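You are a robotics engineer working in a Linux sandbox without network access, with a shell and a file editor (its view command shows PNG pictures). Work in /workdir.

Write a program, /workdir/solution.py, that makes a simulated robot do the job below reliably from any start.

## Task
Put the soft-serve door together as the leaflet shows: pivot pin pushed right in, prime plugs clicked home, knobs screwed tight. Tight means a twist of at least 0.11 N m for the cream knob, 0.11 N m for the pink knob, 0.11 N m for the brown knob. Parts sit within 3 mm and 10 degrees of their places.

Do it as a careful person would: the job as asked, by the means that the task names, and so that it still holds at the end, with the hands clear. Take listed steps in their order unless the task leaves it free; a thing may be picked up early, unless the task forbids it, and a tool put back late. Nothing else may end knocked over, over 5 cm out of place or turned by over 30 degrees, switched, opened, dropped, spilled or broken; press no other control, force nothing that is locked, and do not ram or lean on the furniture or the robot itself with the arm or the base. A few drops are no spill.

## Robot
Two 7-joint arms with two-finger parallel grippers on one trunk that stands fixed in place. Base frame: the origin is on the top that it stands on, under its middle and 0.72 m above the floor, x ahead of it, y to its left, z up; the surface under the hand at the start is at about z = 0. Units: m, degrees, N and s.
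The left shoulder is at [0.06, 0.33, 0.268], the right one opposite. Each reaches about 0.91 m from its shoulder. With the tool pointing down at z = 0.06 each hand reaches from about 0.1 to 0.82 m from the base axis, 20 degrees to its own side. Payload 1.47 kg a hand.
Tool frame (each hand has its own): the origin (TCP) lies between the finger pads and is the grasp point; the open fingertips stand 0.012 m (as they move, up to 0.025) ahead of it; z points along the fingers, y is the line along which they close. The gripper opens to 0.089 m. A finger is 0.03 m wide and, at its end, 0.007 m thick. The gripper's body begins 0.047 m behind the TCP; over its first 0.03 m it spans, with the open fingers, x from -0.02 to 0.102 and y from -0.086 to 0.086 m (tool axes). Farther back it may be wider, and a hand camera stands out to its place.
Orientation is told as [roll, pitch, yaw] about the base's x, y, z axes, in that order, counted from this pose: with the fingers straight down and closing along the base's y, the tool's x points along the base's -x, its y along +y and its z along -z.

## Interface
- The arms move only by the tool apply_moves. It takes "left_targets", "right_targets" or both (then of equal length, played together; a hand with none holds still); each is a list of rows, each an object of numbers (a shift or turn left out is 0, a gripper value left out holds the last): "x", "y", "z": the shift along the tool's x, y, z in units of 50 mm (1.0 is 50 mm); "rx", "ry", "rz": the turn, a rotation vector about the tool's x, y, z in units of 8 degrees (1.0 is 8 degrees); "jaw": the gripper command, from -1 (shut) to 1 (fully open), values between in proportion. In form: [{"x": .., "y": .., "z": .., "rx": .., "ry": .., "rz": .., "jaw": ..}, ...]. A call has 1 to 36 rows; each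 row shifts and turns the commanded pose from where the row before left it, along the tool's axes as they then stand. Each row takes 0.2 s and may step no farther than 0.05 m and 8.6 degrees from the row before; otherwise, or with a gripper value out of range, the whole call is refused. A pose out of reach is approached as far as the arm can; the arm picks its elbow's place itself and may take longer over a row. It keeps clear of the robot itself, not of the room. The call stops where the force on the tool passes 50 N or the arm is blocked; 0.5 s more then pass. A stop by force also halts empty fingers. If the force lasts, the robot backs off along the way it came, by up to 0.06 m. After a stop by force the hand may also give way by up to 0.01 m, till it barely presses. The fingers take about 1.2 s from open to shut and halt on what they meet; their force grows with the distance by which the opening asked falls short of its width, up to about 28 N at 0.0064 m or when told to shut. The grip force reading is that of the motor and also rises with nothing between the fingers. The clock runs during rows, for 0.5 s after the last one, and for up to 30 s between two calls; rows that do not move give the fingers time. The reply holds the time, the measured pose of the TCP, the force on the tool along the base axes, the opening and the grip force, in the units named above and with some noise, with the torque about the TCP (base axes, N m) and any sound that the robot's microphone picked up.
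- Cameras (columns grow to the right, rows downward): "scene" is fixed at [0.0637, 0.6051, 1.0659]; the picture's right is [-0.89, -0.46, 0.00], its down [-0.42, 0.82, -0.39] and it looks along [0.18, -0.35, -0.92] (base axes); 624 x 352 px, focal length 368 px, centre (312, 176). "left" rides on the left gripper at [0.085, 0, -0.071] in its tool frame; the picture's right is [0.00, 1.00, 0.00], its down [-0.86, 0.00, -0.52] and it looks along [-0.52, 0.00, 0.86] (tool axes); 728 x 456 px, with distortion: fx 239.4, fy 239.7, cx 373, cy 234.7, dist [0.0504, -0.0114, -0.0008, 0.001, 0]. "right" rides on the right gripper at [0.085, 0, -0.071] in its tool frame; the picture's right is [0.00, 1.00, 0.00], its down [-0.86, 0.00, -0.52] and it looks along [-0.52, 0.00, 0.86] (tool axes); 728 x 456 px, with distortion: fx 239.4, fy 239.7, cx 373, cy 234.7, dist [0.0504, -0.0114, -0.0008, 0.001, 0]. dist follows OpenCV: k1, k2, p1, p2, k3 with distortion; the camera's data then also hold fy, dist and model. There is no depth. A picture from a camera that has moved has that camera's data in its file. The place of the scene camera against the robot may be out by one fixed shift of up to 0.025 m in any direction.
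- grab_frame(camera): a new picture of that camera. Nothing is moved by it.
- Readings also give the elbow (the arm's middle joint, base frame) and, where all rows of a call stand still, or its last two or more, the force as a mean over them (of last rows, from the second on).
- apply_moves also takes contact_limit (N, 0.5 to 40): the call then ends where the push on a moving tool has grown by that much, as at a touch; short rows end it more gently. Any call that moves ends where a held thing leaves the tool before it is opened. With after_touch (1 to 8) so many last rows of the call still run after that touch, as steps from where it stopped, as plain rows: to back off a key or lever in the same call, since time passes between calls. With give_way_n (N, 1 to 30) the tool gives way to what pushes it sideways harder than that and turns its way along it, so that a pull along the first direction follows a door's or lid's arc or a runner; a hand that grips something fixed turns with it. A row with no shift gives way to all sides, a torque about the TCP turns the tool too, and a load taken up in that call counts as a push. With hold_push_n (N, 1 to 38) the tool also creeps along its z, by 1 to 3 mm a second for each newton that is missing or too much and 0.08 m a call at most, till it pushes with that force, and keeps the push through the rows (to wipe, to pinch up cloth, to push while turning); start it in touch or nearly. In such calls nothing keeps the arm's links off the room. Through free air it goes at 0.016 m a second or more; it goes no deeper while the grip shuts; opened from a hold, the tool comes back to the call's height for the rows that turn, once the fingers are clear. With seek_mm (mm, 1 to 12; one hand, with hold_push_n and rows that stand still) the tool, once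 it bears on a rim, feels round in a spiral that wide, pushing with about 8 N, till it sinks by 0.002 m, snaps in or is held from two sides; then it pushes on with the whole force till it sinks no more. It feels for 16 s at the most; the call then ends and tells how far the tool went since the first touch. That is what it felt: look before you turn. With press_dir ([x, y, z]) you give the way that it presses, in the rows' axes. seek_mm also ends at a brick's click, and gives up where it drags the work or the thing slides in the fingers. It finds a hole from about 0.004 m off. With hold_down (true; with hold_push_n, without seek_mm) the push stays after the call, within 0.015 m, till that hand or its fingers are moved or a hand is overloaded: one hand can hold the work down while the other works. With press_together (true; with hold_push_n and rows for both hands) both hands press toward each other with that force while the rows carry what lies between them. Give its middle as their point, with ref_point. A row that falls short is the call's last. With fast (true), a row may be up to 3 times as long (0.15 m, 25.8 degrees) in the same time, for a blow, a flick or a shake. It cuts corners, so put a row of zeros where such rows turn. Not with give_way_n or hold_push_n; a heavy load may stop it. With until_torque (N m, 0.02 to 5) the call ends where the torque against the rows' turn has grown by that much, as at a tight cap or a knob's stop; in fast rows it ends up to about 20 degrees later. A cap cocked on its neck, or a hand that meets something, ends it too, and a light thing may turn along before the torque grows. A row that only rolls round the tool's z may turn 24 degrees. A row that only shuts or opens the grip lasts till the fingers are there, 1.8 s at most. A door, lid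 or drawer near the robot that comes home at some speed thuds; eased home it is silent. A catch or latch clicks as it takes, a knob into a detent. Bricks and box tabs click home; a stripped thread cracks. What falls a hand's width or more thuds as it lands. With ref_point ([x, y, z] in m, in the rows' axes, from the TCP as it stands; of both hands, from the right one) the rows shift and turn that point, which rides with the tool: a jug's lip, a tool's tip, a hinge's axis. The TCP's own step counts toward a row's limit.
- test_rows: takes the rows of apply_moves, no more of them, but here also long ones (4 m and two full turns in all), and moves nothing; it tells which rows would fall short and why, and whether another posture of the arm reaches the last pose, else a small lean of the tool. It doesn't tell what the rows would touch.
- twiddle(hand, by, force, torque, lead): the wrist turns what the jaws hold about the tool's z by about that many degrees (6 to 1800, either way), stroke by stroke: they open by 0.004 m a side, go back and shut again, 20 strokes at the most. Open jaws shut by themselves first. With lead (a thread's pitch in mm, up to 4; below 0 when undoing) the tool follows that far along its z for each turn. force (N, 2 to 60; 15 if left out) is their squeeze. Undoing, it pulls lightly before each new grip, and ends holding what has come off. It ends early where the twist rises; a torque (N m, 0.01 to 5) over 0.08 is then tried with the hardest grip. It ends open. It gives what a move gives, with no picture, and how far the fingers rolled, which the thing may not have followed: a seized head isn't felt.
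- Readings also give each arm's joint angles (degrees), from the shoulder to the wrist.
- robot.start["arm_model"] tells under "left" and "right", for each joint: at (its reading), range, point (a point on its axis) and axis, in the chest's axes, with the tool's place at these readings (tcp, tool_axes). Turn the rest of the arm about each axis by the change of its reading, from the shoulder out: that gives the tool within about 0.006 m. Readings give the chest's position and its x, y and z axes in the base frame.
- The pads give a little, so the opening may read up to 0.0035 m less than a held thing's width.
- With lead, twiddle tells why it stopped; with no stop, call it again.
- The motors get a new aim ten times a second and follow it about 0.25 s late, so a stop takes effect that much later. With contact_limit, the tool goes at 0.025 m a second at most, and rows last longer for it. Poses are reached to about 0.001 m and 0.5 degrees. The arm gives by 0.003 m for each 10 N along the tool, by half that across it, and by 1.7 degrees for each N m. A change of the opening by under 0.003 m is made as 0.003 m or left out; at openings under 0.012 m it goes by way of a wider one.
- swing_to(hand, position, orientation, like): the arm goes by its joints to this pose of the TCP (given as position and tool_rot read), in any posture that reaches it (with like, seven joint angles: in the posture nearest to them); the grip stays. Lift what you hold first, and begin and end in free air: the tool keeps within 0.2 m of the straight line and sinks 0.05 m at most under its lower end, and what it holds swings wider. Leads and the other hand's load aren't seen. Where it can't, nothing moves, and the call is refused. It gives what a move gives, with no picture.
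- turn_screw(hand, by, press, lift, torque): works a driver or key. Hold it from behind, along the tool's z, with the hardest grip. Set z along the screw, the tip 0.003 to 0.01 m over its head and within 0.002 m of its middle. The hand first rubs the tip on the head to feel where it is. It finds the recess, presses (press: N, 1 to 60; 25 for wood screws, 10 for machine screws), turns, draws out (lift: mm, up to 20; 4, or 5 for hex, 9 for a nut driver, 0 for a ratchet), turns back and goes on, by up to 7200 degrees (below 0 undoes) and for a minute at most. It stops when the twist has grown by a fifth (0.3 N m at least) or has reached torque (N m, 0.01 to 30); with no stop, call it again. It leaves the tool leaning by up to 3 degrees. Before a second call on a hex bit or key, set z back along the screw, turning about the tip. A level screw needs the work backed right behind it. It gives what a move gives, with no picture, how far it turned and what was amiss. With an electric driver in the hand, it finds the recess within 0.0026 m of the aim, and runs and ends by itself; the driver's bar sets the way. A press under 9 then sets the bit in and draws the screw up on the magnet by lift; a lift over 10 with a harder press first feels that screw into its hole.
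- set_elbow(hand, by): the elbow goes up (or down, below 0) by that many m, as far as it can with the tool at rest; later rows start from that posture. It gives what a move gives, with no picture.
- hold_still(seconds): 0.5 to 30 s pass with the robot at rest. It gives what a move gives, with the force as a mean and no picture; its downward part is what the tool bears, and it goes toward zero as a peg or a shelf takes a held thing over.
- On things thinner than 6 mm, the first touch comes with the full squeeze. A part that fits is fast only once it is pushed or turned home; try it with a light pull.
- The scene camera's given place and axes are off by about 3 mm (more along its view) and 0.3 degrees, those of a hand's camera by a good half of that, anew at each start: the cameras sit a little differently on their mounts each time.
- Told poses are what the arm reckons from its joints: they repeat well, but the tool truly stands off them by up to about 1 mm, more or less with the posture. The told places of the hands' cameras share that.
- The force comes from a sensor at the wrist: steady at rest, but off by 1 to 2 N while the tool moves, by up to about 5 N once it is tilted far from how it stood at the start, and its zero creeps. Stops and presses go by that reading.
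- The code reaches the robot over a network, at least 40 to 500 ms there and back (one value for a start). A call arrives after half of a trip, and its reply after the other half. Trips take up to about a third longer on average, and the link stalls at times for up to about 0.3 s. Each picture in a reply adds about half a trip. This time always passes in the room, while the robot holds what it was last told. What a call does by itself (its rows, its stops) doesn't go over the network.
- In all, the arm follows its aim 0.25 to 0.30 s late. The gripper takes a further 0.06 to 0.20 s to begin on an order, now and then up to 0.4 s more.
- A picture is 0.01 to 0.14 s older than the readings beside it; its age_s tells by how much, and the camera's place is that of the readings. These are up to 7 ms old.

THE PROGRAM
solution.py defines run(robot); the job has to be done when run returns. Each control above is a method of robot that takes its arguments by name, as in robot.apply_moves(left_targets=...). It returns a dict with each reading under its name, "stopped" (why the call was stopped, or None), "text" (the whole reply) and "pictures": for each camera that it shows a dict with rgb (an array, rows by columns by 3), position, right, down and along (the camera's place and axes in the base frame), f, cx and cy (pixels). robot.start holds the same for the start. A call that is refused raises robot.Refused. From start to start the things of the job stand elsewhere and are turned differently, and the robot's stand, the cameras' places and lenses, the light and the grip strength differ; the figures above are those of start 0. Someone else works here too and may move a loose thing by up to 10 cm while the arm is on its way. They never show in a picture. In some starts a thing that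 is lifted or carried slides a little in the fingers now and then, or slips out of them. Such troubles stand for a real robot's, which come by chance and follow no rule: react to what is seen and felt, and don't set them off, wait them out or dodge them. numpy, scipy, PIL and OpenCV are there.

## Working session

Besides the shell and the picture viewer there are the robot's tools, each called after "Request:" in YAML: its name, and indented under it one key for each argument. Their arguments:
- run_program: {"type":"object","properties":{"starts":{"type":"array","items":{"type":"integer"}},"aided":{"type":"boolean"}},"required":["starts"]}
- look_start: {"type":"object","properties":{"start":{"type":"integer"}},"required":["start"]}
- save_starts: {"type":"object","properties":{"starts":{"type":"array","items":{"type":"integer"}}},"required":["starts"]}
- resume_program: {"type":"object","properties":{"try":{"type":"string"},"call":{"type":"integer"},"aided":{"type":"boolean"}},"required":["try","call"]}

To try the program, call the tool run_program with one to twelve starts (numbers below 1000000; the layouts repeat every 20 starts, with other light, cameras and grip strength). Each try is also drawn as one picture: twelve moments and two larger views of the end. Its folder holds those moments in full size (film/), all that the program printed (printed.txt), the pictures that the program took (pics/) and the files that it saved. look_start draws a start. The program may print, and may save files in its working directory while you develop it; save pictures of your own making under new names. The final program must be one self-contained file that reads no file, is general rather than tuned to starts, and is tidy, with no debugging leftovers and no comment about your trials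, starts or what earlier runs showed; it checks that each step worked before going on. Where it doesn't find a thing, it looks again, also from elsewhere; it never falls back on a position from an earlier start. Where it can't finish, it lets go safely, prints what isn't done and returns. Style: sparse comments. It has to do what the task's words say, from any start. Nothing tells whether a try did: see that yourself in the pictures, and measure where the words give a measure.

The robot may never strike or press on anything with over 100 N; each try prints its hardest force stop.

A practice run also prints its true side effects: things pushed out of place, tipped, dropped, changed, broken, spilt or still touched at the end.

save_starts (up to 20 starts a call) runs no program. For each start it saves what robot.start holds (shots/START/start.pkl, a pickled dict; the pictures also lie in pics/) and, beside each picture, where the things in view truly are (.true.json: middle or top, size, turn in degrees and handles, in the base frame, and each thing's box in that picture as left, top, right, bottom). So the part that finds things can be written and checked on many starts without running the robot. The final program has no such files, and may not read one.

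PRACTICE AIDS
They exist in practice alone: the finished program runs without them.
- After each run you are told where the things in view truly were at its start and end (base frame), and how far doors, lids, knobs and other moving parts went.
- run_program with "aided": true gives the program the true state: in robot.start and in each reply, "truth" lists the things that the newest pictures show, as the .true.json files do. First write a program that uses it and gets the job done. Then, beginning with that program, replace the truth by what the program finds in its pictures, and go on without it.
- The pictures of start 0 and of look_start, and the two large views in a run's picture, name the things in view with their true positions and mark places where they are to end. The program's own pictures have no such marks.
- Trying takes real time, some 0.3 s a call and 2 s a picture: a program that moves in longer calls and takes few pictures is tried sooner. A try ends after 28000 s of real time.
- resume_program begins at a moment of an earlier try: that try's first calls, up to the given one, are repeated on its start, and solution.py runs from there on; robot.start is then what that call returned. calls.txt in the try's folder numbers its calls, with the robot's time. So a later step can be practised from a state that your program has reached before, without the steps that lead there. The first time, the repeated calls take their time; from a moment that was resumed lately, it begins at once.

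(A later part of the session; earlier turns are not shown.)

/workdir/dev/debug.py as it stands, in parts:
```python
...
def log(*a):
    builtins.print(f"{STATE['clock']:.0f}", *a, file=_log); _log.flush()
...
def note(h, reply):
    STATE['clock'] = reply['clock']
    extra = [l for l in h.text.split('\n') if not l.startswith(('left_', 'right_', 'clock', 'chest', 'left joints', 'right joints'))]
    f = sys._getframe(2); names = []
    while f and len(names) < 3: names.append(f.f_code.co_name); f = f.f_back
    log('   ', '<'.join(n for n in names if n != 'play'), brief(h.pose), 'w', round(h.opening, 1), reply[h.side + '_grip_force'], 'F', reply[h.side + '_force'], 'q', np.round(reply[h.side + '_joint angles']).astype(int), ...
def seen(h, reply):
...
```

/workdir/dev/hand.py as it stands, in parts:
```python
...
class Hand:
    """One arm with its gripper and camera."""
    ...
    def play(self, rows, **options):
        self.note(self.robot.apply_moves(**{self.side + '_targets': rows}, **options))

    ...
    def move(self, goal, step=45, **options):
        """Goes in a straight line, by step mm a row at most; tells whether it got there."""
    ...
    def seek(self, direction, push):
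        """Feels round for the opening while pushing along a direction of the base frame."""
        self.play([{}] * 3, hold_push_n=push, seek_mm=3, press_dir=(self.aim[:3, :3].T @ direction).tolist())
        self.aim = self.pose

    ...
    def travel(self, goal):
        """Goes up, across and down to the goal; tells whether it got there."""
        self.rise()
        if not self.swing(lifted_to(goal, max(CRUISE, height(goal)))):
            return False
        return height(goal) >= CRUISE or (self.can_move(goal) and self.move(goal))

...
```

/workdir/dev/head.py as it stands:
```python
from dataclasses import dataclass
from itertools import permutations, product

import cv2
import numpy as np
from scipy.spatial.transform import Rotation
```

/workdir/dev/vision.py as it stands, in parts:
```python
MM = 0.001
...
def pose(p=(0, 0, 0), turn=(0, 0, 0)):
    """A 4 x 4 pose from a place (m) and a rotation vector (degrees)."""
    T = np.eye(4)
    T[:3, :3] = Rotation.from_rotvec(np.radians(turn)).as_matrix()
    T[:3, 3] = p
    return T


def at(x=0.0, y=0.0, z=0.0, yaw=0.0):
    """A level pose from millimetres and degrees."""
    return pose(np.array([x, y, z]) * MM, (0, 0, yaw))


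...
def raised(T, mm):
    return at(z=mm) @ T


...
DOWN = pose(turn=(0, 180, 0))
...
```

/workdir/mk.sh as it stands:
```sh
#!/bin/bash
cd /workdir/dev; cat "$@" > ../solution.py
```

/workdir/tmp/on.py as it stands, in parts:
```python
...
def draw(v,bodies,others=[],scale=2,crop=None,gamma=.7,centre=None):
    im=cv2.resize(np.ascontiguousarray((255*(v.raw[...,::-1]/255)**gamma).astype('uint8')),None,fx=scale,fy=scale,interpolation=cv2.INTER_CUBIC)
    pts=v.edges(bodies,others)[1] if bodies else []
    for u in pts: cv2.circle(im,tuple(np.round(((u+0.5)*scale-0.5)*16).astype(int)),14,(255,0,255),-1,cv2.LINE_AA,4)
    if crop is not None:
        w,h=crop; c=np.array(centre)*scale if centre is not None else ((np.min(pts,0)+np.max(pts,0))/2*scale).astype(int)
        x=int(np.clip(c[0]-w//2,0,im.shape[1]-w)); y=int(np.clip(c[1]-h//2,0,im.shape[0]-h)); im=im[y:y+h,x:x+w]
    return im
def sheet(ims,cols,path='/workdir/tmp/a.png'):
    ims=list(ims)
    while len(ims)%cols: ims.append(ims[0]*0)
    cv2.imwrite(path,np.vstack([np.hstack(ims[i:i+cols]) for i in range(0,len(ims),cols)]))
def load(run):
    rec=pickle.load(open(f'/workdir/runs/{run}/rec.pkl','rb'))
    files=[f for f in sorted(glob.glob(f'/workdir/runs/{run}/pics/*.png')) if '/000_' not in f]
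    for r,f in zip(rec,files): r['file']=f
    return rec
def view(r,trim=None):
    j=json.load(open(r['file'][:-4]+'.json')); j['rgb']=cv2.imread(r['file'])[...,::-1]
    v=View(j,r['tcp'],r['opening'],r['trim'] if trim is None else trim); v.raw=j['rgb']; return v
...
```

```bash
cd /workdir && awk '/PART left plug/,/PART right plug/' runs/022_start19/log.txt | grep -v picture | tail -18 | cut -c1-330| sed 's/q \[[^]]*\]//'; echo; awk '/PART cream knob/,0' runs/022_start19/log.txt | grep -E 'tighten|TIGHT|PART|LEFT|50 N|jaws<ins' | cut -c1-460; grep -n '50 N\|passed' runs/022_start9/log.txt runs/022_start19/log.txt | cut -c1-400
```

```text
554 HELD high 18.0 None
554 SLIDE 0.41 x -1.5 0.29
556     move<insert [ 236.6 -148.3  183.6    0.3   -0.1 -179.9] w 18.0 28.2 F [0.0, -0.4, -0.1]  
556 HELD hover 18.0 None
556 DOOR [-0.2  0.1 -0.1 -0.   0.   0. ]
556     move<insert [ 236.6 -148.4  179.6    0.3   -0.1 -179.9] w 18.0 27.7 F [-0.1, 0.2, 0.0]  
559     move<insert [ 236.3 -147.9  165.2    0.3   -0.2 -179.9] w 18.0 28.5 F [-1.8, -2.0, 4.6]  
559 LEFT 1.3
559 HELD seated 18.0 None
560     jaws<insert [ 236.2 -148.   165.3    0.3   -0.2 -179.9] w 27.5 0.1 F [0.3, -0.2, 0.1]  
561     move<press_plug [ 235.8 -148.4  199.1    0.2   -0.  -179.9] w 27.5 0.0 F [0.1, 0.0, 0.3]  
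562     move<press_plug [ 236.8 -148.5  191.5    0.1    0.1 -179.9] w 27.5 0.0 F [0.1, -0.5, 0.2]  
563     jaws<press_plug [ 236.8 -148.5  191.4    0.1    0.1 -179.9] w 0.0 22.9 F [0.1, -0.2, 0.4]  
565     move<press_plug [ 237.  -147.4  172.9   -0.1    0.2 -179.9] w 0.0 23.1 F [-0.1, -0.4, 1.7]  stopped in row 1 (right hand): the force on the tool changed by as much as was asked; the commanded pose now lies on the row's line, as far along as the tool got
565 PRESSED [-0.2 -0.9 -6.1  0.1  0.2 -0.1] False
566     move<insert [ 236.3 -148.7  218.1   -0.1    0.2 -179.9] w 0.0 23.0 F [0.1, 0.0, -0.3]  
566 DONE [0.43, 71.0] None [ 236.9 -148.2  102.5    0. ]
566 PART right plug

601 PART cream knob
629 LEFT 0.2
630     jaws<insert [ 203.5 -194.8  251.2    0.2   -0.2  180. ] w 37.6 0.1 F [0.3, -0.2, 0.5] q [ 41 -60   2 156   2  84  41] 
695     tighten<insert<run [ 203.  -195.   248.3   -0.7   -0.2    9.7] w 38.3 0.0 F [0.1, -0.2, 0.4] q [-24 -84  36 153  36 105 162] fingers rolled: 1070.0 | strokes: 7
696     move<tighten [ 203.  -195.1  248.2   -0.1    0.2    9.7] w 38.3 0.1 F [0.0, -0.1, 0.1] q [-24 -83  36 153  36 105 162] 
758     tighten<insert<run [ 203.3 -194.9  245.8   -0.9   -0.1    9.1] w 38.3 0.1 F [-0.3, -0.3, 0.3] q [-25 -85  36 153  37 106 162] fingers rolled: 900.0 | strokes: 6
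759     move<tighten [ 202.1 -195.3  245.7    0.2    0.     9.2] w 38.3 0.1 F [0.0, -0.4, 0.5] q [-25 -85  36 153  37 106 162] 
762     tighten<insert<run [ 202.2 -195.5  245.7    0.2    0.1    9.1] w 25.9 27.6 F [-0.1, -0.3, 0.3] q [-25 -84  36 153  37 106 162] fingers rolled: 0.0 | strokes: 0 | stopped: the wrist has no room to roll
762 TIGHT the wrist has no room to roll
763     move<insert [ 201.6 -196.6  260.3    0.5    0.2    9.1] w 25.6 27.6 F [0.9, 0.0, -3.3] q [-27 -84  34 151  36 108 161] stops so far: 1, the hardest at 50 N | stopped in row 2 (right hand): the force on the tool passed its limit at 50 N (the readings are from after the stop); the commanded pose is now the measured one
763 PART pink knob
764     move<rise [ 201.5 -196.9  329.3    0.5    0.3    9.1] w 0.0 22.5 F [-0.6, 0.0, 0.0] q [-34 -78  28 138  31 115 158] stops so far: 1, the hardest at 50 N | stopped in row 2 (right hand): the held thing left the tool; the commanded pose is now the measured one
769     swing<travel<approach [ 196.1 -612.   329.3    0.     0.2 -160. ] w 0.0 23.2 F [-0.3, 0.1, 0.1] q [-60 -32  -3 130  -1  83 -83] stops so far: 1, the hardest at 50 N
771     move<travel [ 195.5 -610.9  144.9   -0.2    0.2 -160. ] w 0.0 22.8 F [-0.4, -0.2, 0.2] q [-60 -25  -4 155  -2  50 -83] stops so far: 1, the hardest at 50 N
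773     jaws<approach [ 195.8 -611.1  144.5   -0.1    0.2 -160. ] w 40.0 0.1 F [-0.1, -0.2, 0.4] q [-60 -24  -4 155  -2  49 -83] stops so far: 1, the hardest at 50 N
774     move<approach [ 195.8 -611.1  144.5   -0.1    0.2 -160. ] w 40.0 0.1 F [0.0, 0.0, 0.5] q [-60 -24  -4 155  -2  49 -83] stops so far: 1, the hardest at 50 N
776     move<approach [ 195.6 -610.7   88.1   -0.1    0.2 -160. ] w 40.0 0.0 F [0.1, -0.4, 0.7] q [-59 -16  -5 159  -2  37 -83] stops so far: 1, the hardest at 50 N
778     move<approach [ 196.  -611.3   88.4   -0.1    0.2 -160. ] w 40.0 0.1 F [0.1, 0.0, 0.3] q [-59 -16  -5 159  -2  37 -83] stops so far: 1, the hardest at 50 N
779     move<approach [ 195.6 -611.5   63.5   -0.1    0.2 -160. ] w 40.0 0.1 F [-0.2, 0.0, 0.6] q [-59 -11  -6 160  -2  31 -83] stops so far: 1, the hardest at 50 N
780     jaws<pick [ 195.7 -611.5   63.3   -0.1    0.2 -160. ] w 25.9 27.9 F [-0.2, -0.1, 0.5] q [-59 -11  -6 160  -2  31 -83] stops so far: 1, the hardest at 50 N
782     move<pick [ 195.9 -611.6   83.7   -0.1    0.2 -160. ] w 25.9 27.8 F [-0.3, -0.3, -0.2] q [-59 -15  -6 160  -2  36 -83] stops so far: 1, the hardest at 50 N
784     move<rise [ 196.1 -611.5  329.3   -0.1    0.1 -160.1] w 25.9 27.8 F [-0.3, -0.3, -0.3] q [-61 -32  -3 130  -1  83 -83] stops so far: 1, the hardest at 50 N
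787     swing<travel<insert [ 229.  -235.5  329.6   -0.1    0.3 -179.7] w 25.9 27.1 F [-0.1, 0.1, 0.1] q [ 28 -57   1 143   1  94  28] stops so far: 1, the hardest at 50 N
788     move<insert [ 203.2 -249.8  296.8   -0.1    0.3 -179.7] w 25.9 27.9 F [0.1, 0.0, 0.0] q [ 28 -66   1 151   1  95  28] stops so far: 1, the hardest at 50 N
790     move<insert [ 203.2 -250.2  266.6   -0.1    0.3 -179.7] w 25.9 27.5 F [-0.3, 0.1, -0.2] q [ 28 -68   1 157   1  92  28] stops so far: 1, the hardest at 50 N
791     move<insert [ 202.7 -250.2  262.4    0.     0.3 -179.7] w 25.9 27.6 F [-0.2, -0.1, 0.3] q [ 27 -69   1 157   1  91  28] stops so far: 1, the hardest at 50 N
793     move<insert [ 203.  -249.8  251.4    0.     0.3 -179.7] w 25.9 27.3 F [-0.6, -0.2, 1.1] q [ 27 -69   1 159   1  90  28] stops so far: 1, the hardest at 50 N | stopped in row 8 (right hand): the force on the tool changed by as much as was asked; the commanded pose now lies on the row's line, as far along as the tool got
793 LEFT 0.4
794     jaws<insert [ 203.  -249.7  251.4    0.     0.3 -179.7] w 37.6 0.1 F [0.1, -0.4, 0.4] q [ 27 -69   1 159   1  90  28] stops so far: 1, the hardest at 50 N
858     tighten<insert<run [ 202.6 -249.3  247.4   -0.7   -0.    39.5] w 38.3 0.1 F [-0.1, -0.3, 0.6] q [-29 -86  29 157  30 105 123] stops so far: 1, the hardest at 50 N | fingers rolled: 1040.0 | strokes: 7
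859     move<tighten [ 201.7 -250.1  247.2   -0.2    0.1   39.4] w 38.3 0.1 F [0.0, -0.2, 0.4] q [-29 -85  29 157  30 105 123] stops so far: 1, the hardest at 50 N
921     tighten<insert<run [ 203.  -250.1  244.2    0.6    0.4   58.9] w 38.3 0.1 F [-0.2, 0.2, 0.4] q [-24 -82  28 158  28 102 108] stops so far: 1, the hardest at 50 N | fingers rolled: 880.0 | strokes: 6
922     move<tighten [ 202.8 -250.   244.1    0.    -0.    58.9] w 38.3 0.0 F [-0.4, 0.1, 0.3] q [-24 -83  28 158  28 102 108] stops so far: 1, the hardest at 50 N
957     tighten<insert<run [ 202.3 -250.1  243.1    0.2    0.3 -132.7] w 38.9 0.0 F [-0.3, 0.2, 0.4] q [ 32 -70  -2 161  -2  89 -16] stops so far: 1, the hardest at 50 N | fingers rolled: 229.0 | strokes: 4 | stopped: the twist at the wrist rose to the torque asked for
957 TIGHT the twist at the wrist rose to the torque asked for
958     move<insert [ 201.8 -250.2  288.     0.2    0.4 -132.7] w 38.9 0.0 F [-0.1, 0.2, 0.4] q [ 32 -67  -1 153  -1  94 -16] stops so far: 1, the hardest at 50 N
958 PART brown knob
959     move<rise [ 201.9 -250.   330.1    0.2    0.5 -132.7] w 38.9 0.1 F [0.1, 0.3, 0.2] q [ 32 -64  -1 145  -1  99 -16] stops so far: 1, the hardest at 50 N
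962     swing<travel<approach [ 161.  -508.8  329.6   -0.1   -6.   169.7] w 38.9 0.0 F [-0.2, -0.3, 1.0] q [-53 -51  -1 139  -5  96 -44] stops so far: 1, the hardest at 50 N
964     move<travel [ 161.4 -508.3  144.5   -0.2   -6.1  169.8] w 38.9 0.0 F [-0.4, -0.2, 1.0] q [-53 -49  -4 169  -8  65 -41] stops so far: 1, the hardest at 50 N
964     jaws<approach [ 161.2 -508.2  144.8   -0.1   -6.   169.8] w 38.9 0.0 F [-0.4, -0.1, 0.9] q [-53 -50  -4 169  -8  65 -41] stops so far: 1, the hardest at 50 N
965     move<approach [ 161.3 -508.3  144.8   -0.1   -6.   169.8] w 38.9 0.0 F [-0.3, -0.2, 0.7] q [-53 -50  -4 169  -8  65 -41] stops so far: 1, the hardest at 50 N
968     move<approach [ 160.6 -508.1   89.    -0.1   -6.   169.8] w 38.9 0.1 F [-0.1, -0.3, 1.0] q [-53 -41  -4 175  -9  50 -40] stops so far: 1, the hardest at 50 N
969     move<approach [ 160.6 -508.    88.9   -0.1   -6.   169.8] w 38.9 0.0 F [-0.2, -0.2, 0.8] q [-53 -41  -4 175  -9  50 -40] stops so far: 1, the hardest at 50 N
971     move<approach [ 160.3 -508.1   64.1   -0.1   -6.1  169.8] w 38.9 0.1 F [-0.3, -0.1, 0.9] q [-54 -35  -5 177 -10  43 -39] stops so far: 1, the hardest at 50 N
972     jaws<pick [ 160.3 -508.1   64.2   -0.1   -6.1  169.8] w 25.6 28.1 F [-0.5, 0.0, 1.8] q [-54 -35  -5 177 -10  43 -39] stops so far: 1, the hardest at 50 N
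973     move<pick [ 160.3 -508.3   84.    -0.1   -6.1  169.8] w 25.6 27.8 F [-0.6, -0.2, 0.6] q [-54 -40  -4 176  -9  49 -41] stops so far: 1, the hardest at 50 N
975     move<rise [ 160.3 -508.1  330.    -0.1   -6.   169.8] w 25.6 28.0 F [-0.3, -0.1, 0.7] q [-53 -51  -2 139  -5  96 -44] stops so far: 1, the hardest at 50 N
977     swing<travel<insert [ 234.4 -299.5  329.4   -0.3   -5.9  180. ] w 25.6 28.2 F [-0.3, -0.4, 0.5] q [  8 -55   0 141   1 100   8] stops so far: 1, the hardest at 50 N
978     move<insert [ 205.8 -304.8  297.7   -0.2   -6.   179.9] w 25.6 28.1 F [-0.1, -0.5, 0.3] q [  8 -63   0 149   1 100   8] stops so far: 1, the hardest at 50 N
980     move<insert [ 205.9 -304.9  267.7   -0.2   -6.   179.9] w 25.6 28.0 F [-0.5, -0.3, 0.5] q [  8 -65   0 154   1  97   8] stops so far: 1, the hardest at 50 N
981     move<insert [ 204.9 -304.2  264.    -0.2   -6.   179.9] w 25.6 28.1 F [-0.3, -0.2, 0.7] q [  8 -66   0 155   1  96   8] stops so far: 1, the hardest at 50 N
984     move<insert [ 205.7 -304.6  252.4   -0.1   -5.9  179.9] w 25.6 27.5 F [-0.6, -0.6, 1.2] q [  8 -66   0 157   1  95   8] stops so far: 1, the hardest at 50 N | stopped in row 8 (right hand): the force on the tool changed by as much as was asked; the commanded pose now lies on the row's line, as far along as the tool got
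984 LEFT 0.2
985     jaws<insert [ 205.7 -304.6  252.3   -0.1   -6.   179.9] w 38.3 0.1 F [-0.2, -0.5, 0.6] q [  8 -66   0 157   1  95   8] stops so far: 1, the hardest at 50 N
1049     tighten<insert<run [ 212.8 -304.5  255.4    3.2    4.8   38.5] w 38.0 0.1 F [-0.8, -0.3, 0.8] q [-40 -75  27 154  23 103 112] stops so far: 1, the hardest at 50 N | fingers rolled: 1040.0 | strokes: 7
1050     move<tighten [ 203.1 -305.4  254.6    0.1   -0.    38.3] w 38.0 0.0 F [0.0, 0.1, 0.5] q [-38 -83  22 158  23 104 112] stops so far: 1, the hardest at 50 N
1052     tighten<insert<run [ 203.2 -305.3  254.4   -0.    -0.1   38.3] w 25.6 27.8 F [-0.2, 0.1, 0.5] q [-38 -83  22 158  23 104 112] stops so far: 1, the hardest at 50 N | fingers rolled: 0.0 | strokes: 0 | stopped: the wrist has no room to roll
1052 TIGHT the wrist has no room to roll
1053     move<insert [ 201.1 -305.2  260.5    0.5   -0.2   38.2] w 25.2 27.9 F [1.2, 0.0, -3.4] q [-38 -83  21 157  22 105 112] stops so far: 2, the hardest at 50 N | stopped in row 1 (right hand): the force on the tool passed its limit at 50 N (the readings are from after the stop); the commanded pose is now the measured one
runs/022_start9/log.txt:713:615     move<press_plug [ 238.1 -146.9  167.3    0.1    0.1  179.8] w 0.0 21.3 F [-1.0, -0.6, 1.4] q [ 43 -42   3 162   2  59  44] heard: snap | stops so far: 1, the hardest at 50 N | stopped in row 1 (right hand): the force on the tool passed its limit at 50 N (the readings are from after the stop); the commanded pose is now the measured one
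runs/022_start9/log.txt:715:616     move<insert [ 238.  -147.   212.2   -0.1    0.3  179.8] w 0.0 22.6 F [0.3, -0.2, -0.1] q [ 43 -45   3 156   2  68  44] stops so far: 1, the hardest at 50 N
runs/022_start9/log.txt:720:618     move<rise [ 238.3 -147.2  330.4   -0.1    0.2  179.8] w 0.0 22.5 F [0.3, -0.3, -0.1] q [ 42 -44   2 137   1  87  44] stops so far: 1, the hardest at 50 N
runs/022_start9/log.txt:721:620     swing<travel<approach [100.7  -3.7 329.9   0.    0.1 165.9] w 0.0 22.7 F [0.3, -0.3, -0.4] q [ 80 -29   2 128   1  82  96] stops so far: 1, the hardest at 50 N
runs/022_start9/log.txt:722:621     move<travel [101.2  -4.3 145.4   0.1   0.1 166. ] w 0.0 22.4 F [0.5, -0.5, -0.2] q [ 79 -21   4 152   2  49  96] stops so far: 1, the hardest at 50 N
runs/022_start9/log.txt:723:623     jaws<approach [101.1  -4.1 145.4   0.    0.1 166. ] w 30.0 0.0 F [0.4, -0.5, -0.3] q [ 79 -21   4 152   2  49  96] stops so far: 1, the hardest at 50 N
runs/022_start9/log.txt:726:624     move<approach [101.1  -4.1 145.4   0.    0.1 166. ] w 30.0 0.1 F [0.6, -0.4, -0.1] q [ 79 -21   4 152   2  49  96] stops so far: 1, the hardest at 50 N
runs/022_start9/log.txt:727:627     move<approach [101.1  -3.4  93.8   0.    0.1 166. ] w 30.0 0.0 F [0.2, 0.0, -0.3] q [ 78 -13   5 156   2  38  96] stops so far: 1, the hardest at 50 N
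runs/022_start9/log.txt:730:628     move<approach [101.2  -3.4  94.1   0.    0.1 166. ] w 30.0 0.0 F [0.1, -0.1, -0.2] q [ 78 -14   5 156   2  38  96] stops so far: 1, the hardest at 50 N
runs/022_start9/log.txt:731:630     move<approach [101.1  -3.7  68.8   0.    0.1 166. ] w 30.0 0.0 F [0.3, -0.3, -0.4] q [ 78  -9   5 157   1  32  96] stops so far: 1, the hardest at 50 N
runs/022_start9/log.txt:732:631     jaws<pick [101.1  -3.6  69.    0.    0.1 166. ] w 18.0 27.9 F [0.3, -0.1, -0.2] q [ 78  -9   5 157   1  32  96] stops so far: 1, the hardest at 50 N
runs/022_start9/log.txt:733:633     move<pick [101.4  -3.4  99.5   0.    0.1 166. ] w 18.0 27.9 F [0.2, -0.5, -0.5] q [ 78 -14   6 156   2  39  95] stops so far: 1, the hardest at 50 N
runs/022_start9/log.txt:736:635     move<rise [101.9  -4.  329.6   0.    0.1 165.9] w 18.0 28.1 F [0.4, -0.3, -0.1] q [ 79 -29   3 128   1  82  95] stops so far: 1, the hardest at 50 N
runs/022_start9/log.txt:737:638     swing<travel<insert [ 266.9 -355.9  329.8    0.3    0.1 -179.9] w 18.0 27.9 F [0.6, -0.2, -0.2] q [ -7 -54   0 141   0  93  -7] stops so far: 1, the hardest at 50 N
runs/022_start9/log.txt:738:639     move<travel [ 267.3 -355.5  329.9    0.3    0.1 -179.8] w 18.0 27.3 F [0.5, -0.1, -0.2] q [ -7 -54   0 141   0  93  -7] stops so far: 1, the hardest at 50 N
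runs/022_start9/log.txt:741:640     move<insert [ 237.3 -351.9  214.8    0.3    0.1 -179.9] w 18.0 27.9 F [-0.1, -0.1, -0.4] q [ -6 -67   0 165   0  82  -7] stops so far: 1, the hardest at 50 N
runs/022_start9/log.txt:745:643     move<insert [ 237.8 -351.6  185.7    0.3    0.2 -179.8] w 18.0 28.4 F [0.3, -0.1, -0.2] q [ -6 -67   0 170   0  77  -6] stops so far: 1, the hardest at 50 N
runs/022_start9/log.txt:749:644     move<insert [ 237.4 -351.8  181.6    0.3    0.1 -179.8] w 18.0 27.6 F [0.3, -0.2, -0.4] q [ -6 -67   0 170   0  77  -6] stops so far: 1, the hardest at 50 N
runs/022_start9/log.txt:750:646     move<insert [ 236.9 -351.8  167.3    0.3    0.1 -179.8] w 18.0 27.9 F [-1.3, -0.1, 3.9] q [ -6 -67   0 172  -1  74  -6] stops so far: 1, the hardest at 50 N
runs/022_start9/log.txt:754:648     move<insert [ 237.  -352.   185.5    0.3    0.2 -179.8] w 18.0 27.8 F [0.6, -0.1, -0.5] q [ -6 -67   0 170  -1  77  -6] stops so far: 1, the hardest at 50 N
runs/022_start9/log.txt:755:648     move<insert [ 236.8 -351.9  214.9    0.3    0.1 -179.8] w 18.0 28.0 F [0.1, -0.1, -0.2] q [ -6 -67   0 165   0  82  -6] stops so far: 1, the hardest at 50 N
< truncated lines 101-158 >
....txt:869:1054     move<insert [ 203.5 -250.   292.6   -0.1    0.3 -133.2] w 38.4 0.0 F [0.0, 0.2, -0.6] q [ 32 -66  -1 152  -1  94 -16] stops so far: 1, the hardest at 50 N
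runs/022_start9/log.txt:874:1056     move<rise [ 203.5 -249.7  330.1   -0.1    0.4 -133.2] w 38.4 0.1 F [0.2, 0.3, -0.3] q [ 32 -64  -1 144  -1  99 -16] stops so far: 1, the hardest at 50 N
runs/022_start9/log.txt:875:1058     swing<travel<approach [ 235.5 -510.   329.7   -0.1    0.1 -177.5] w 38.4 0.2 F [0.3, 0.4, -0.5] q [-46 -45   0 137   0  88 -48] stops so far: 1, the hardest at 50 N
runs/022_start9/log.txt:876:1060     move<travel [ 235.4 -509.2  145.8   -0.2   -0.1 -177.4] w 38.4 0.0 F [-0.2, 0.2, -0.4] q [-45 -40   0 165   0  55 -48] stops so far: 1, the hardest at 50 N
runs/022_start9/log.txt:877:1060     jaws<approach [ 235.2 -509.3  145.8   -0.1    0.  -177.4] w 38.4 0.1 F [-0.2, 0.3, -0.5] q [-45 -40   0 165   0  55 -48] stops so far: 1, the hardest at 50 N
runs/022_start9/log.txt:880:1062     move<approach [ 235.8 -509.   145.    -0.1    0.  -177.4] w 38.4 0.0 F [-0.3, 0.6, -0.7] q [-45 -40   0 165   0  55 -48] stops so far: 1, the hardest at 50 N
runs/022_start9/log.txt:881:1064     move<approach [ 235.7 -509.3   89.4   -0.1    0.  -177.4] w 38.4 0.1 F [0.0, 0.3, -0.4] q [-45 -31  -1 170   0  41 -48] stops so far: 1, the hardest at 50 N
runs/022_start9/log.txt:884:1066     move<approach [ 235.8 -509.4   89.6   -0.1    0.  -177.4] w 38.4 0.0 F [-0.2, 0.2, -0.5] q [-45 -31  -1 170   0  41 -48] stops so far: 1, the hardest at 50 N
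runs/022_start9/log.txt:885:1067     move<approach [ 236.  -509.4   64.1   -0.1    0.  -177.4] w 38.4 0.0 F [-0.2, 0.3, -0.5] q [-45 -25  -1 172  -1  33 -48] stops so far: 1, the hardest at 50 N
runs/022_start9/log.txt:886:1069     jaws<pick [ 235.9 -509.4   64.2   -0.2   -0.  -177.4] w 26.0 27.9 F [-0.3, 0.4, -0.2] q [-45 -25  -1 172  -1  33 -48] stops so far: 1, the hardest at 50 N
runs/022_start9/log.txt:887:1070     move<pick [ 236.  -509.3   84.4   -0.1    0.  -177.4] w 26.0 28.1 F [0.2, 0.2, -1.0] q [-45 -30  -1 171  -1  39 -48] stops so far: 1, the hardest at 50 N
runs/022_start9/log.txt:890:1072     move<rise [ 235.6 -509.7  330.1   -0.1   -0.1 -177.4] w 25.6 27.8 F [0.1, 0.3, -0.8] q [-45 -45   0 137   0  88 -48] stops so far: 1, the hardest at 50 N
runs/022_start9/log.txt:891:1074     swing<travel<insert [ 232.9 -299.6  329.7    0.    -0.  -179.7] w 25.6 27.6 F [0.0, 0.1, -0.6] q [ 10 -61   0 144   0  97  10] stops so far: 1, the hardest at 50 N
runs/022_start9/log.txt:894:1075     move<insert [ 204.2 -304.3  297.4    0.     0.1 -179.7] w 25.6 27.9 F [-0.2, 0.5, -0.9] q [ 10 -70   0 152   0  98  10] stops so far: 1, the hardest at 50 N
runs/022_start9/log.txt:898:1078     move<insert [ 203.5 -304.1  267.7    0.     0.1 -179.7] w 25.6 27.9 F [-0.1, 0.3, -0.8] q [ 10 -73   0 157   0  95   9] stops so far: 1, the hardest at 50 N
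runs/022_start9/log.txt:902:1078     move<insert [ 203.7 -304.2  264.3    0.     0.1 -179.7] w 25.6 27.5 F [-0.3, 0.1, -0.9] q [ 10 -73   0 158   0  95   9] stops so far: 1, the hardest at 50 N
runs/022_start9/log.txt:903:1081     move<insert [ 203.9 -304.1  252.     0.     0.1 -179.7] w 25.6 28.0 F [-0.3, 0.3, 0.0] q [ 10 -74   0 160   0  94   9] stops so far: 1, the hardest at 50 N | stopped in row 8 (right hand): the force on the tool changed by as much as was asked; the commanded pose now lies on the row's line, as far along as the tool got
runs/022_start9/log.txt:907:1082     jaws<insert [ 203.9 -304.1  251.9    0.     0.1 -179.7] w 38.4 0.0 F [0.0, -0.2, -0.3] q [ 10 -74   0 160   0  94   9] stops so far: 1, the hardest at 50 N
runs/022_start9/log.txt:908:1146     tighten<insert<run [ 203.  -305.1  249.7   -0.2    0.5   90.2] w 38.4 0.1 F [-0.2, -0.1, -1.1] q [-28 -81  19 160  19 100  69] stops so far: 1, the hardest at 50 N | fingers rolled: 990.0 | strokes: 7
runs/022_start9/log.txt:909:1147     move<tighten [ 203.1 -305.   250.8   -0.2   -0.1   90.2] w 38.4 0.0 F [-0.2, 0.1, -0.9] q [-28 -80  19 159  19 100  68] stops so far: 1, the hardest at 50 N
runs/022_start9/log.txt:910:1208     tighten<insert<run [ 202.8 -305.   248.2    0.3    0.4  110.1] w 38.4 0.1 F [-0.9, 0.4, -0.8] q [-23 -79  18 160  17  98  53] stops so far: 1, the hardest at 50 N | fingers rolled: 880.0 | strokes: 6
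runs/022_start9/log.txt:911:1209     move<tighten [ 203.  -305.   249.3    0.2   -0.1  110.1] w 38.4 0.0 F [-1.1, 0.3, -0.7] q [-23 -79  17 160  17  98  53] stops so far: 1, the hardest at 50 N
runs/022_start9/log.txt:912:1245     tighten<insert<run [ 203.5 -304.8  247.7    0.5    0.8 -131.7] w 38.0 0.0 F [-0.8, 0.1, -0.7] q [ 20 -76  -5 161  -5  94 -30] stops so far: 1, the hardest at 50 N | fingers rolled: 290.0 | strokes: 4 | stopped: the twist at the wrist rose to the torque asked for
runs/022_start9/log.txt:914:1246     move<insert [ 203.4 -304.8  293.3    0.5    0.8 -131.6] w 38.0 0.0 F [-0.8, -0.1, -0.5] q [ 20 -72  -4 153  -4  98 -30] stops so far: 1, the hardest at 50 N
runs/022_start19/log.txt:748:763     move<insert [ 201.6 -196.6  260.3    0.5    0.2    9.1] w 25.6 27.6 F [0.9, 0.0, -3.3] q [-27 -84  34 151  36 108 161] stops so far: 1, the hardest at 50 N | stopped in row 2 (right hand): the force on the tool passed its limit at 50 N (the readings are from after the stop); the commanded pose is now the measured one
runs/022_start19/log.txt:753:764     move<rise [ 201.5 -196.9  329.3    0.5    0.3    9.1] w 0.0 22.5 F [-0.6, 0.0, 0.0] q [-34 -78  28 138  31 115 158] stops so far: 1, the hardest at 50 N | stopped in row 2 (right hand): the held thing left the tool; the commanded pose is now the measured one
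runs/022_start19/log.txt:754:769     swing<travel<approach [ 196.1 -612.   329.3    0.     0.2 -160. ] w 0.0 23.2 F [-0.3, 0.1, 0.1] q [-60 -32  -3 130  -1  83 -83] stops so far: 1, the hardest at 50 N
runs/022_start19/log.txt:755:771     move<travel [ 195.5 -610.9  144.9   -0.2    0.2 -160. ] w 0.0 22.8 F [-0.4, -0.2, 0.2] q [-60 -25  -4 155  -2  50 -83] stops so far: 1, the hardest at 50 N
runs/022_start19/log.txt:756:773     jaws<approach [ 195.8 -611.1  144.5   -0.1    0.2 -160. ] w 40.0 0.1 F [-0.1, -0.2, 0.4] q [-60 -24  -4 155  -2  49 -83] stops so far: 1, the hardest at 50 N
runs/022_start19/log.txt:759:774     move<approach [ 195.8 -611.1  144.5   -0.1    0.2 -160. ] w 40.0 0.1 F [0.0, 0.0, 0.5] q [-60 -24  -4 155  -2  49 -83] stops so far: 1, the hardest at 50 N
runs/022_start19/log.txt:760:776     move<approach [ 195.6 -610.7   88.1   -0.1    0.2 -160. ] w 40.0 0.0 F [0.1, -0.4, 0.7] q [-59 -16  -5 159  -2  37 -83] stops so far: 1, the hardest at 50 N
runs/022_start19/log.txt:763:778     move<approach [ 196.  -611.3   88.4   -0.1    0.2 -160. ] w 40.0 0.1 F [0.1, 0.0, 0.3] q [-59 -16  -5 159  -2  37 -83] stops so far: 1, the hardest at 50 N
runs/022_start19/log.txt:764:779     move<approach [ 195.6 -611.5   63.5   -0.1    0.2 -160. ] w 40.0 0.1 F [-0.2, 0.0, 0.6] q [-59 -11  -6 160  -2  31 -83] stops so far: 1, the hardest at 50 N
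runs/022_start19/log.txt:765:780     jaws<pick [ 195.7 -611.5   63.3   -0.1    0.2 -160. ] w 25.9 27.9 F [-0.2, -0.1, 0.5] q [-59 -11  -6 160  -2  31 -83] stops so far: 1, the hardest at 50 N
runs/022_start19/log.txt:766:782     move<pick [ 195.9 -611.6   83.7   -0.1    0.2 -160. ] w 25.9 27.8 F [-0.3, -0.3, -0.2] q [-59 -15  -6 160  -2  36 -83] stops so far: 1, the hardest at 50 N
runs/022_start19/log.txt:769:784     move<rise [ 196.1 -611.5  329.3   -0.1    0.1 -160.1] w 25.9 27.8 F [-0.3, -0.3, -0.3] q [-61 -32  -3 130  -1  83 -83] stops so far: 1, the hardest at 50 N
runs/022_start19/log.txt:770:787     swing<travel<insert [ 229.  -235.5  329.6   -0.1    0.3 -179.7] w 25.9 27.1 F [-0.1, 0.1, 0.1] q [ 28 -57   1 143   1  94  28] stops so far: 1, the hardest at 50 N
runs/022_start19/log.txt:773:788     move<insert [ 203.2 -249.8  296.8   -0.1    0.3 -179.7] w 25.9 27.9 F [0.1, 0.0, 0.0] q [ 28 -66   1 151   1  95  28] stops so far: 1, the hardest at 50 N
runs/022_start19/log.txt:777:790     move<insert [ 203.2 -250.2  266.6   -0.1    0.3 -179.7] w 25.9 27.5 F [-0.3, 0.1, -0.2] q [ 28 -68   1 157   1  92  28] stops so far: 1, the hardest at 50 N
runs/022_start19/log.txt:781:791     move<insert [ 202.7 -250.2  262.4    0.     0.3 -179.7] w 25.9 27.6 F [-0.2, -0.1, 0.3] q [ 27 -69   1 157   1  91  28] stops so far: 1, the hardest at 50 N
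runs/022_start19/log.txt:782:793     move<insert [ 203.  -249.8  251.4    0.     0.3 -179.7] w 25.9 27.3 F [-0.6, -0.2, 1.1] q [ 27 -69   1 159   1  90  28] stops so far: 1, the hardest at 50 N | stopped in row 8 (right hand): the force on the tool changed by as much as was asked; the commanded pose now lies on the row's line, as far along as the tool got
runs/022_start19/log.txt:786:794     jaws<insert [ 203.  -249.7  251.4    0.     0.3 -179.7] w 37.6 0.1 F [0.1, -0.4, 0.4] q [ 27 -69   1 159   1  90  28] stops so far: 1, the hardest at 50 N
runs/022_start19/log.txt:787:858     tighten<insert<run [ 202.6 -249.3  247.4   -0.7   -0.    39.5] w 38.3 0.1 F [-0.1, -0.3, 0.6] q [-29 -86  29 157  30 105 123] stops so far: 1, the hardest at 50 N | fingers rolled: 1040.0 | strokes: 7
runs/022_start19/log.txt:788:859     move<tighten [ 201.7 -250.1  247.2   -0.2    0.1   39.4] w 38.3 0.1 F [0.0, -0.2, 0.4] q [-29 -85  29 157  30 105 123] stops so far: 1, the hardest at 50 N
runs/022_start19/log.txt:789:921     tighten<insert<run [ 203.  -250.1  244.2    0.6    0.4   58.9] w 38.3 0.1 F [-0.2, 0.2, 0.4] q [-24 -82  28 158  28 102 108] stops so far: 1, the hardest at 50 N | fingers rolled: 880.0 | strokes: 6
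runs/022_start19/log.txt:790:922     move<tighten [ 202.8 -250.   244.1    0.    -0.    58.9] w 38.3 0.0 F [-0.4, 0.1, 0.3] q [-24 -83  28 158  28 102 108] stops so far: 1, the hardest at 50 N
runs/022_start19/log.txt:791:957     tighten<insert<run [ 202.3 -250.1  243.1    0.2    0.3 -132.7] w 38.9 0.0 F [-0.3, 0.2, 0.4] q [ 32 -70  -2 161  -2  89 -16] stops so far: 1, the hardest at 50 N | fingers rolled: 229.0 | strokes: 4 | stopped: the twist at the wrist rose to the torque asked for
runs/022_start19/log.txt:793:958     move<insert [ 201.8 -250.2  288.     0.2    0.4 -132.7] w 38.9 0.0 F [-0.1, 0.2, 0.4] q [ 32 -67  -1 153  -1  94 -16] stops so far: 1, the hardest at 50 N
runs/022_start19/log.txt:798:959     move<rise [ 201.9 -250.   330.1    0.2    0.5 -132.7] w 38.9 0.1 F [0.1, 0.3, 0.2] q [ 32 -64  -1 145  -1  99 -16] stops so far: 1, the hardest at 50 N
runs/022_start19/log.txt:799:962     swing<travel<approach [ 161.  -508.8  329.6   -0.1   -6.   169.7] w 38.9 0.0 F [-0.2, -0.3, 1.0] q [-53 -51  -1 139  -5  96 -44] stops so far: 1, the hardest at 50 N
runs/022_start19/log.txt:800:964     move<travel [ 161.4 -508.3  144.5   -0.2   -6.1  169.8] w 38.9 0.0 F [-0.4, -0.2, 1.0] q [-53 -49  -4 169  -8  65 -41] stops so far: 1, the hardest at 50 N
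runs/022_start19/log.txt:801:964     jaws<approach [ 161.2 -508.2  144.8   -0.1   -6.   169.8] w 38.9 0.0 F [-0.4, -0.1, 0.9] q [-53 -50  -4 169  -8  65 -41] stops so far: 1, the hardest at 50 N
runs/022_start19/log.txt:804:965     move<approach [ 161.3 -508.3  144.8   -0.1   -6.   169.8] w 38.9 0.0 F [-0.3, -0.2, 0.7] q [-53 -50  -4 169  -8  65 -41] stops so far: 1, the hardest at 50 N
runs/022_start19/log.txt:805:968     move<approach [ 160.6 -508.1   89.    -0.1   -6.   169.8] w 38.9 0.1 F [-0.1, -0.3, 1.0] q [-53 -41  -4 175  -9  50 -40] stops so far: 1, the hardest at 50 N
runs/022_start19/log.txt:808:969     move<approach [ 160.6 -508.    88.9   -0.1   -6.   169.8] w 38.9 0.0 F [-0.2, -0.2, 0.8] q [-53 -41  -4 175  -9  50 -40] stops so far: 1, the hardest at 50 N
runs/022_start19/log.txt:809:971     move<approach [ 160.3 -508.1   64.1   -0.1   -6.1  169.8] w 38.9 0.1 F [-0.3, -0.1, 0.9] q [-54 -35  -5 177 -10  43 -39] stops so far: 1, the hardest at 50 N
runs/022_start19/log.txt:810:972     jaws<pick [ 160.3 -508.1   64.2   -0.1   -6.1  169.8] w 25.6 28.1 F [-0.5, 0.0, 1.8] q [-54 -35  -5 177 -10  43 -39] stops so far: 1, the hardest at 50 N
runs/022_start19/log.txt:811:973     move<pick [ 160.3 -508.3   84.    -0.1   -6.1  169.8] w 25.6 27.8 F [-0.6, -0.2, 0.6] q [-54 -40  -4 176  -9  49 -41] stops so far: 1, the hardest at 50 N
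runs/022_start19/log.txt:814:975     move<rise [ 160.3 -508.1  330.    -0.1   -6.   169.8] w 25.6 28.0 F [-0.3, -0.1, 0.7] q [-53 -51  -2 139  -5  96 -44] stops so far: 1, the hardest at 50 N
runs/022_start19/log.txt:815:977     swing<travel<insert [ 234.4 -299.5  329.4   -0.3   -5.9  180. ] w 25.6 28.2 F [-0.3, -0.4, 0.5] q [  8 -55   0 141   1 100   8] stops so far: 1, the hardest at 50 N
runs/022_start19/log.txt:818:978     move<insert [ 205.8 -304.8  297.7   -0.2   -6.   179.9] w 25.6 28.1 F [-0.1, -0.5, 0.3] q [  8 -63   0 149   1 100   8] stops so far: 1, the hardest at 50 N
runs/022_start19/log.txt:822:980     move<insert [ 205.9 -304.9  267.7   -0.2   -6.   179.9] w 25.6 28.0 F [-0.5, -0.3, 0.5] q [  8 -65   0 154   1  97   8] stops so far: 1, the hardest at 50 N
runs/022_start19/log.txt:826:981     move<insert [ 204.9 -304.2  264.    -0.2   -6.   179.9] w 25.6 28.1 F [-0.3, -0.2, 0.7] q [  8 -66   0 155   1  96   8] stops so far: 1, the hardest at 50 N
runs/022_start19/log.txt:827:984     move<insert [ 205.7 -304.6  252.4   -0.1   -5.9  179.9] w 25.6 27.5 F [-0.6, -0.6, 1.2] q [  8 -66   0 157   1  95   8] stops so far: 1, the hardest at 50 N | stopped in row 8 (right hand): the force on the tool changed by as much as was asked; the commanded pose now lies on the row's line, as far along as the tool got
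runs/022_start19/log.txt:831:985     jaws<insert [ 205.7 -304.6  252.3   -0.1   -6.   179.9] w 38.3 0.1 F [-0.2, -0.5, 0.6] q [  8 -66   0 157   1  95   8] stops so far: 1, the hardest at 50 N
runs/022_start19/log.txt:832:1049     tighten<insert<run [ 212.8 -304.5  255.4    3.2    4.8   38.5] w 38.0 0.1 F [-0.8, -0.3, 0.8] q [-40 -75  27 154  23 103 112] stops so far: 1, the hardest at 50 N | fingers rolled: 1040.0 | strokes: 7
runs/022_start19/log.txt:833:1050     move<tighten [ 203.1 -305.4  254.6    0.1   -0.    38.3] w 38.0 0.0 F [0.0, 0.1, 0.5] q [-38 -83  22 158  23 104 112] stops so far: 1, the hardest at 50 N
runs/022_start19/log.txt:834:1052     tighten<insert<run [ 203.2 -305.3  254.4   -0.    -0.1   38.3] w 25.6 27.8 F [-0.2, 0.1, 0.5] q [-38 -83  22 158  23 104 112] stops so far: 1, the hardest at 50 N | fingers rolled: 0.0 | strokes: 0 | stopped: the wrist has no room to roll
runs/022_start19/log.txt:836:1053     move<insert [ 201.1 -305.2  260.5    0.5   -0.2   38.2] w 25.2 27.9 F [1.2, 0.0, -3.4] q [-38 -83  21 157  22 105 112] stops so far: 2, the hardest at 50 N | stopped in row 1 (right hand): the force on the tool passed its limit at 50 N (the readings are from after the stop); the commanded pose is now the measured one
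```

```bash
cd /workdir
sed -i "s/'left joints', 'right joints'))/'left joints', 'right joints', 'stops so far', 'head pan'))/" dev/debug.py
sed -i "s/' | '.join(extra)\[:400\]/' | '.join(extra).replace('the force on the tool changed by as much as was asked; the commanded pose now lies on the row\\\\'s line, as far along as the tool got', 'CONTACT')[:300]/" dev/debug.py; tail -12 dev/debug.py | head -3
cat > dev/e14.py <<'E'
def run(robot):
    hand = Hand(robot, 'left')
    np.set_printoptions(precision=2, suppress=True, linewidth=200)
    def err(goal): return (hand.pose[:3, 3] - goal[:3, 3]) / MM
    for x, y in ((203, 305), (203, 195), (278, 250), (235, 148)):
        goal = at(x, y, 290, 180) @ DOWN
        hand.travel(raised(goal, 10))
        out = [err(raised(goal, 10))]
        hand.move(goal); out.append(err(goal))
        hand.play([{}] * 3); out.append(err(goal))
        bias = np.zeros(3)
        for i in range(4):
            bias -= err(goal)
            hand.move(at(*bias) @ goal); out.append(err(goal))
        log('E', *out); out = []
        for i in range(1, 8):
            g = raised(goal, -4 * i)
            hand.move(at(*bias) @ g, 2, contact_limit=5); out.append(err(g))
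        log('E', bias, '|', *out); out = []
        for i in range(8, 15):
            g = raised(goal, -4 * i) if False else raised(goal, -28 + 0 * i)
            hand.move(at(*bias) @ g); out.append(err(g))
        log('E same', *out)
E
./mk.sh head.py debug.py vision.py models.py hand.py e14.py
```

```text
    log('   ', '<'.join(n for n in names if n != 'play'), brief(h.pose), 'w', round(h.opening, 1), reply[h.side + '_grip_force'], 'F', reply[h.side + '_force'], 'q', np.round(reply[h.side + '_joint angles']).astype(int), ' | '.join(extra).replace('the force on the tool changed by as much as was asked; the commanded pose now lies on the row\'s line, as far along as the tool got', 'CONTACT')[:300])
def seen(h, reply):
    STATE['truth'] = reply.get('truth')
```

Request:
run_program:
  starts: [2]
  aided: true

```text
start 2: the program ran to its end; ended at 99 s after 95 calls; force stops 0; side effects: none; picture: runs/023_start2/film.png
truly, at the start (base frame, m): spout seal middle [0.232, 0.609, 0.021], turned -89.0 degrees; spout liner middle [0.119, 0.59, 0.052], turned -83.0 degrees; draw valve middle [0.065, 0.584, 0.048], turned -83.0 degrees; draw lever middle [0.213, -0.021, 0.042], turned -115.0 degrees; spout seal middle [0.233, 0.554, 0.021], turned -89.0 degrees; spout liner middle [0.126, 0.536, 0.052], turned -83.0 degrees; draw valve middle [0.071, 0.529, 0.048], turned -83.0 degrees; draw lever middle [0.19, -0.071, 0.042], turned -115.0 degrees; spout seal middle [0.233, 0.499, 0.021], turned -89.0 degrees; spout liner middle [0.133, 0.481, 0.052], turned -83.0 degrees; draw valve middle [0.078, 0.475, 0.048], turned -83.0 degrees; pivot pin middle [0.287, -0.121, 0.032], turned -12.0 degrees; cream knob middle [0.239, -0.095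, 0.039], turned -115.0 degrees; pink knob middle [0.215, -0.144, 0.039], turned -115.0 degrees; prime plug middle [0.018, 0.551, 0.039], turned -83.0 degrees; prime plug middle [0.025, 0.495, 0.039], turned -83.0 degrees
truly, at the end (base frame, m): spout seal middle [0.232, 0.609, 0.021], turned -89.0 degrees; spout liner middle [0.119, 0.59, 0.052], turned -83.0 degrees; draw valve middle [0.065, 0.584, 0.048], turned -83.0 degrees; draw lever middle [0.213, -0.021, 0.042], turned -115.0 degrees; spout seal middle [0.233, 0.554, 0.021], turned -89.0 degrees; spout liner middle [0.126, 0.536, 0.052], turned -83.0 degrees; draw valve middle [0.071, 0.529, 0.048], turned -83.0 degrees; draw lever middle [0.19, -0.071, 0.042], turned -115.0 degrees; spout seal middle [0.233, 0.499, 0.021], turned -89.0 degrees; spout liner middle [0.133, 0.481, 0.052], turned -83.0 degrees; draw valve middle [0.078, 0.475, 0.048], turned -83.0 degrees; pivot pin middle [0.287, -0.121, 0.032], turned -12.0 degrees; cream knob middle [0.239, -0.095, 0.039], turned -115.0 degrees; pink knob middle [0.215, -0.144, 0.039], turned -115.0 degrees; prime plug middle [0.018, 0.551, 0.039], turned -83.0 degrees; prime plug middle [0.025, 0.495, 0.039], turned -83.0 degrees
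```

```bash
cd /workdir && grep ' E ' runs/023_start2/log.txt | sed 's/  */ /g'
```

```text
10 E [ 0.1 0.3 -0.6] [ 0.1 -0.2 0.4] [ 0. -0.2 0.2] [ 0. -0.2 0.2] [ 0. -0.2 0.2] [-0.5 0.8 -0.9] [ 0. -0.4 0.1]
19 E [ 0.5 -0.2 0.3] | [ 0.3 -0.1 0.3] [ 0.4 -0.1 0.5] [ 0.5 -0.4 0.8] [ 0.6 -0.2 0.6] [ 0.8 -0.3 1.1] [ 1. -0.3 1.1] [ 0.7 -0.3 0.7]
25 E same [ 0.8 -0.3 0.9] [ 0.8 -0.3 0.8] [ 0.8 -0.3 0.8] [ 0.8 -0.3 0.8] [ 0.8 -0.3 0.8] [ 0.8 -0.3 0.8] [ 0.8 -0.3 0.8]
34 E [ 0.1 -0.2 0.4] [-0.2 0. -0.3] [-0.2 0. -0.3] [-0.1 0.2 0.8] [-0.1 0. -0.4] [-0.1 0. -0.3] [-0.1 0. -0.3]
43 E [ 0.5 -0.2 0.2] | [ 0.1 0.1 -0.2] [ 0. -0.1 0.5] [ 0.3 -0.3 0.8] [ 0.5 -0.6 0.7] [ 0.6 -0.6 1.1] [0.5 0.2 0.4] [0.7 0.1 1.1]
50 E same [0.7 0.1 1.2] [0.7 0.1 1.1] [0.7 0.1 1.1] [0.7 0.1 1.1] [0.7 0.1 1.2] [0.7 0.1 1.2] [0.7 0.1 1.1]
59 E [ 0.2 -0.3 -0.9] [ 0.5 -0.5 0.3] [ 0.4 -0.4 0.2] [-0.1 0.6 0.2] [ 0.2 -0.4 -1.2] [-0.1 -0.1 0.3] [-0.1 -0.2 0.5]
68 E [-0.4 0.3 0.5] | [-0.6 -0.1 0.6] [-0.5 0.1 0.7] [-0.3 0. 1. ] [-0.3 0.1 0.6] [-0.3 0. 1.4] [-0.1 0.3 1.4] [-0.6 0.1 1.7]
74 E same [-0.5 0.1 1.8] [-0.5 0.1 1.8] [-0.5 0.1 1.8] [-0.5 0.1 1.8] [-0.5 0.1 1.8] [-0.5 0.1 1.8] [-0.5 0.1 1.8]
83 E [0.3 0.5 0.3] [0.2 0.4 0.3] [0.2 0.4 0.2] [0.2 0.4 0.2] [-0.4 -1.3 0.1] [-0. 0.7 -0.4] [ 0.4 -0.5 -0.4]
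92 E [ 0. -0.2 -0.1] | [ 0.2 -0.3 0. ] [-0. 0.1 -0.1] [0.2 0.2 0.5] [ 0.3 -0.1 -0.1] [0.3 0.1 0.3] [ 0.3 -0.1 0.8] [ 0.5 -0.1 0.8]
99 E same [0.5 0. 0.9] [0.5 0. 0.9] [0.5 0. 0.9] [0.5 0. 0.9] [0.5 0. 0.9] [0.5 0. 0.9] [0.5 0. 0.9]
```

```bash
cd /workdir
cat > tmp/t9.py <<'E'
exec(open('/workdir/tmp/on.py').read())
ims=[]
for run,names in (('022_start14',['vanilla']),('022_start19',['vanilla','chocolate']),('022_start9',['chocolate'])):
  rec=load(run)
  for n in names:
    for tg in ('lifted','cruise','high'):
        r=[r for r in rec if r['tag']==tg and r['part'].startswith(n)][0]
        v=view(r)
        ims.append(draw(v,[],scale=3,crop=(130,660),centre=(373,245)))
sheet(ims,12)
E
python3 tmp/t9.py
```

```text
(no output)
```

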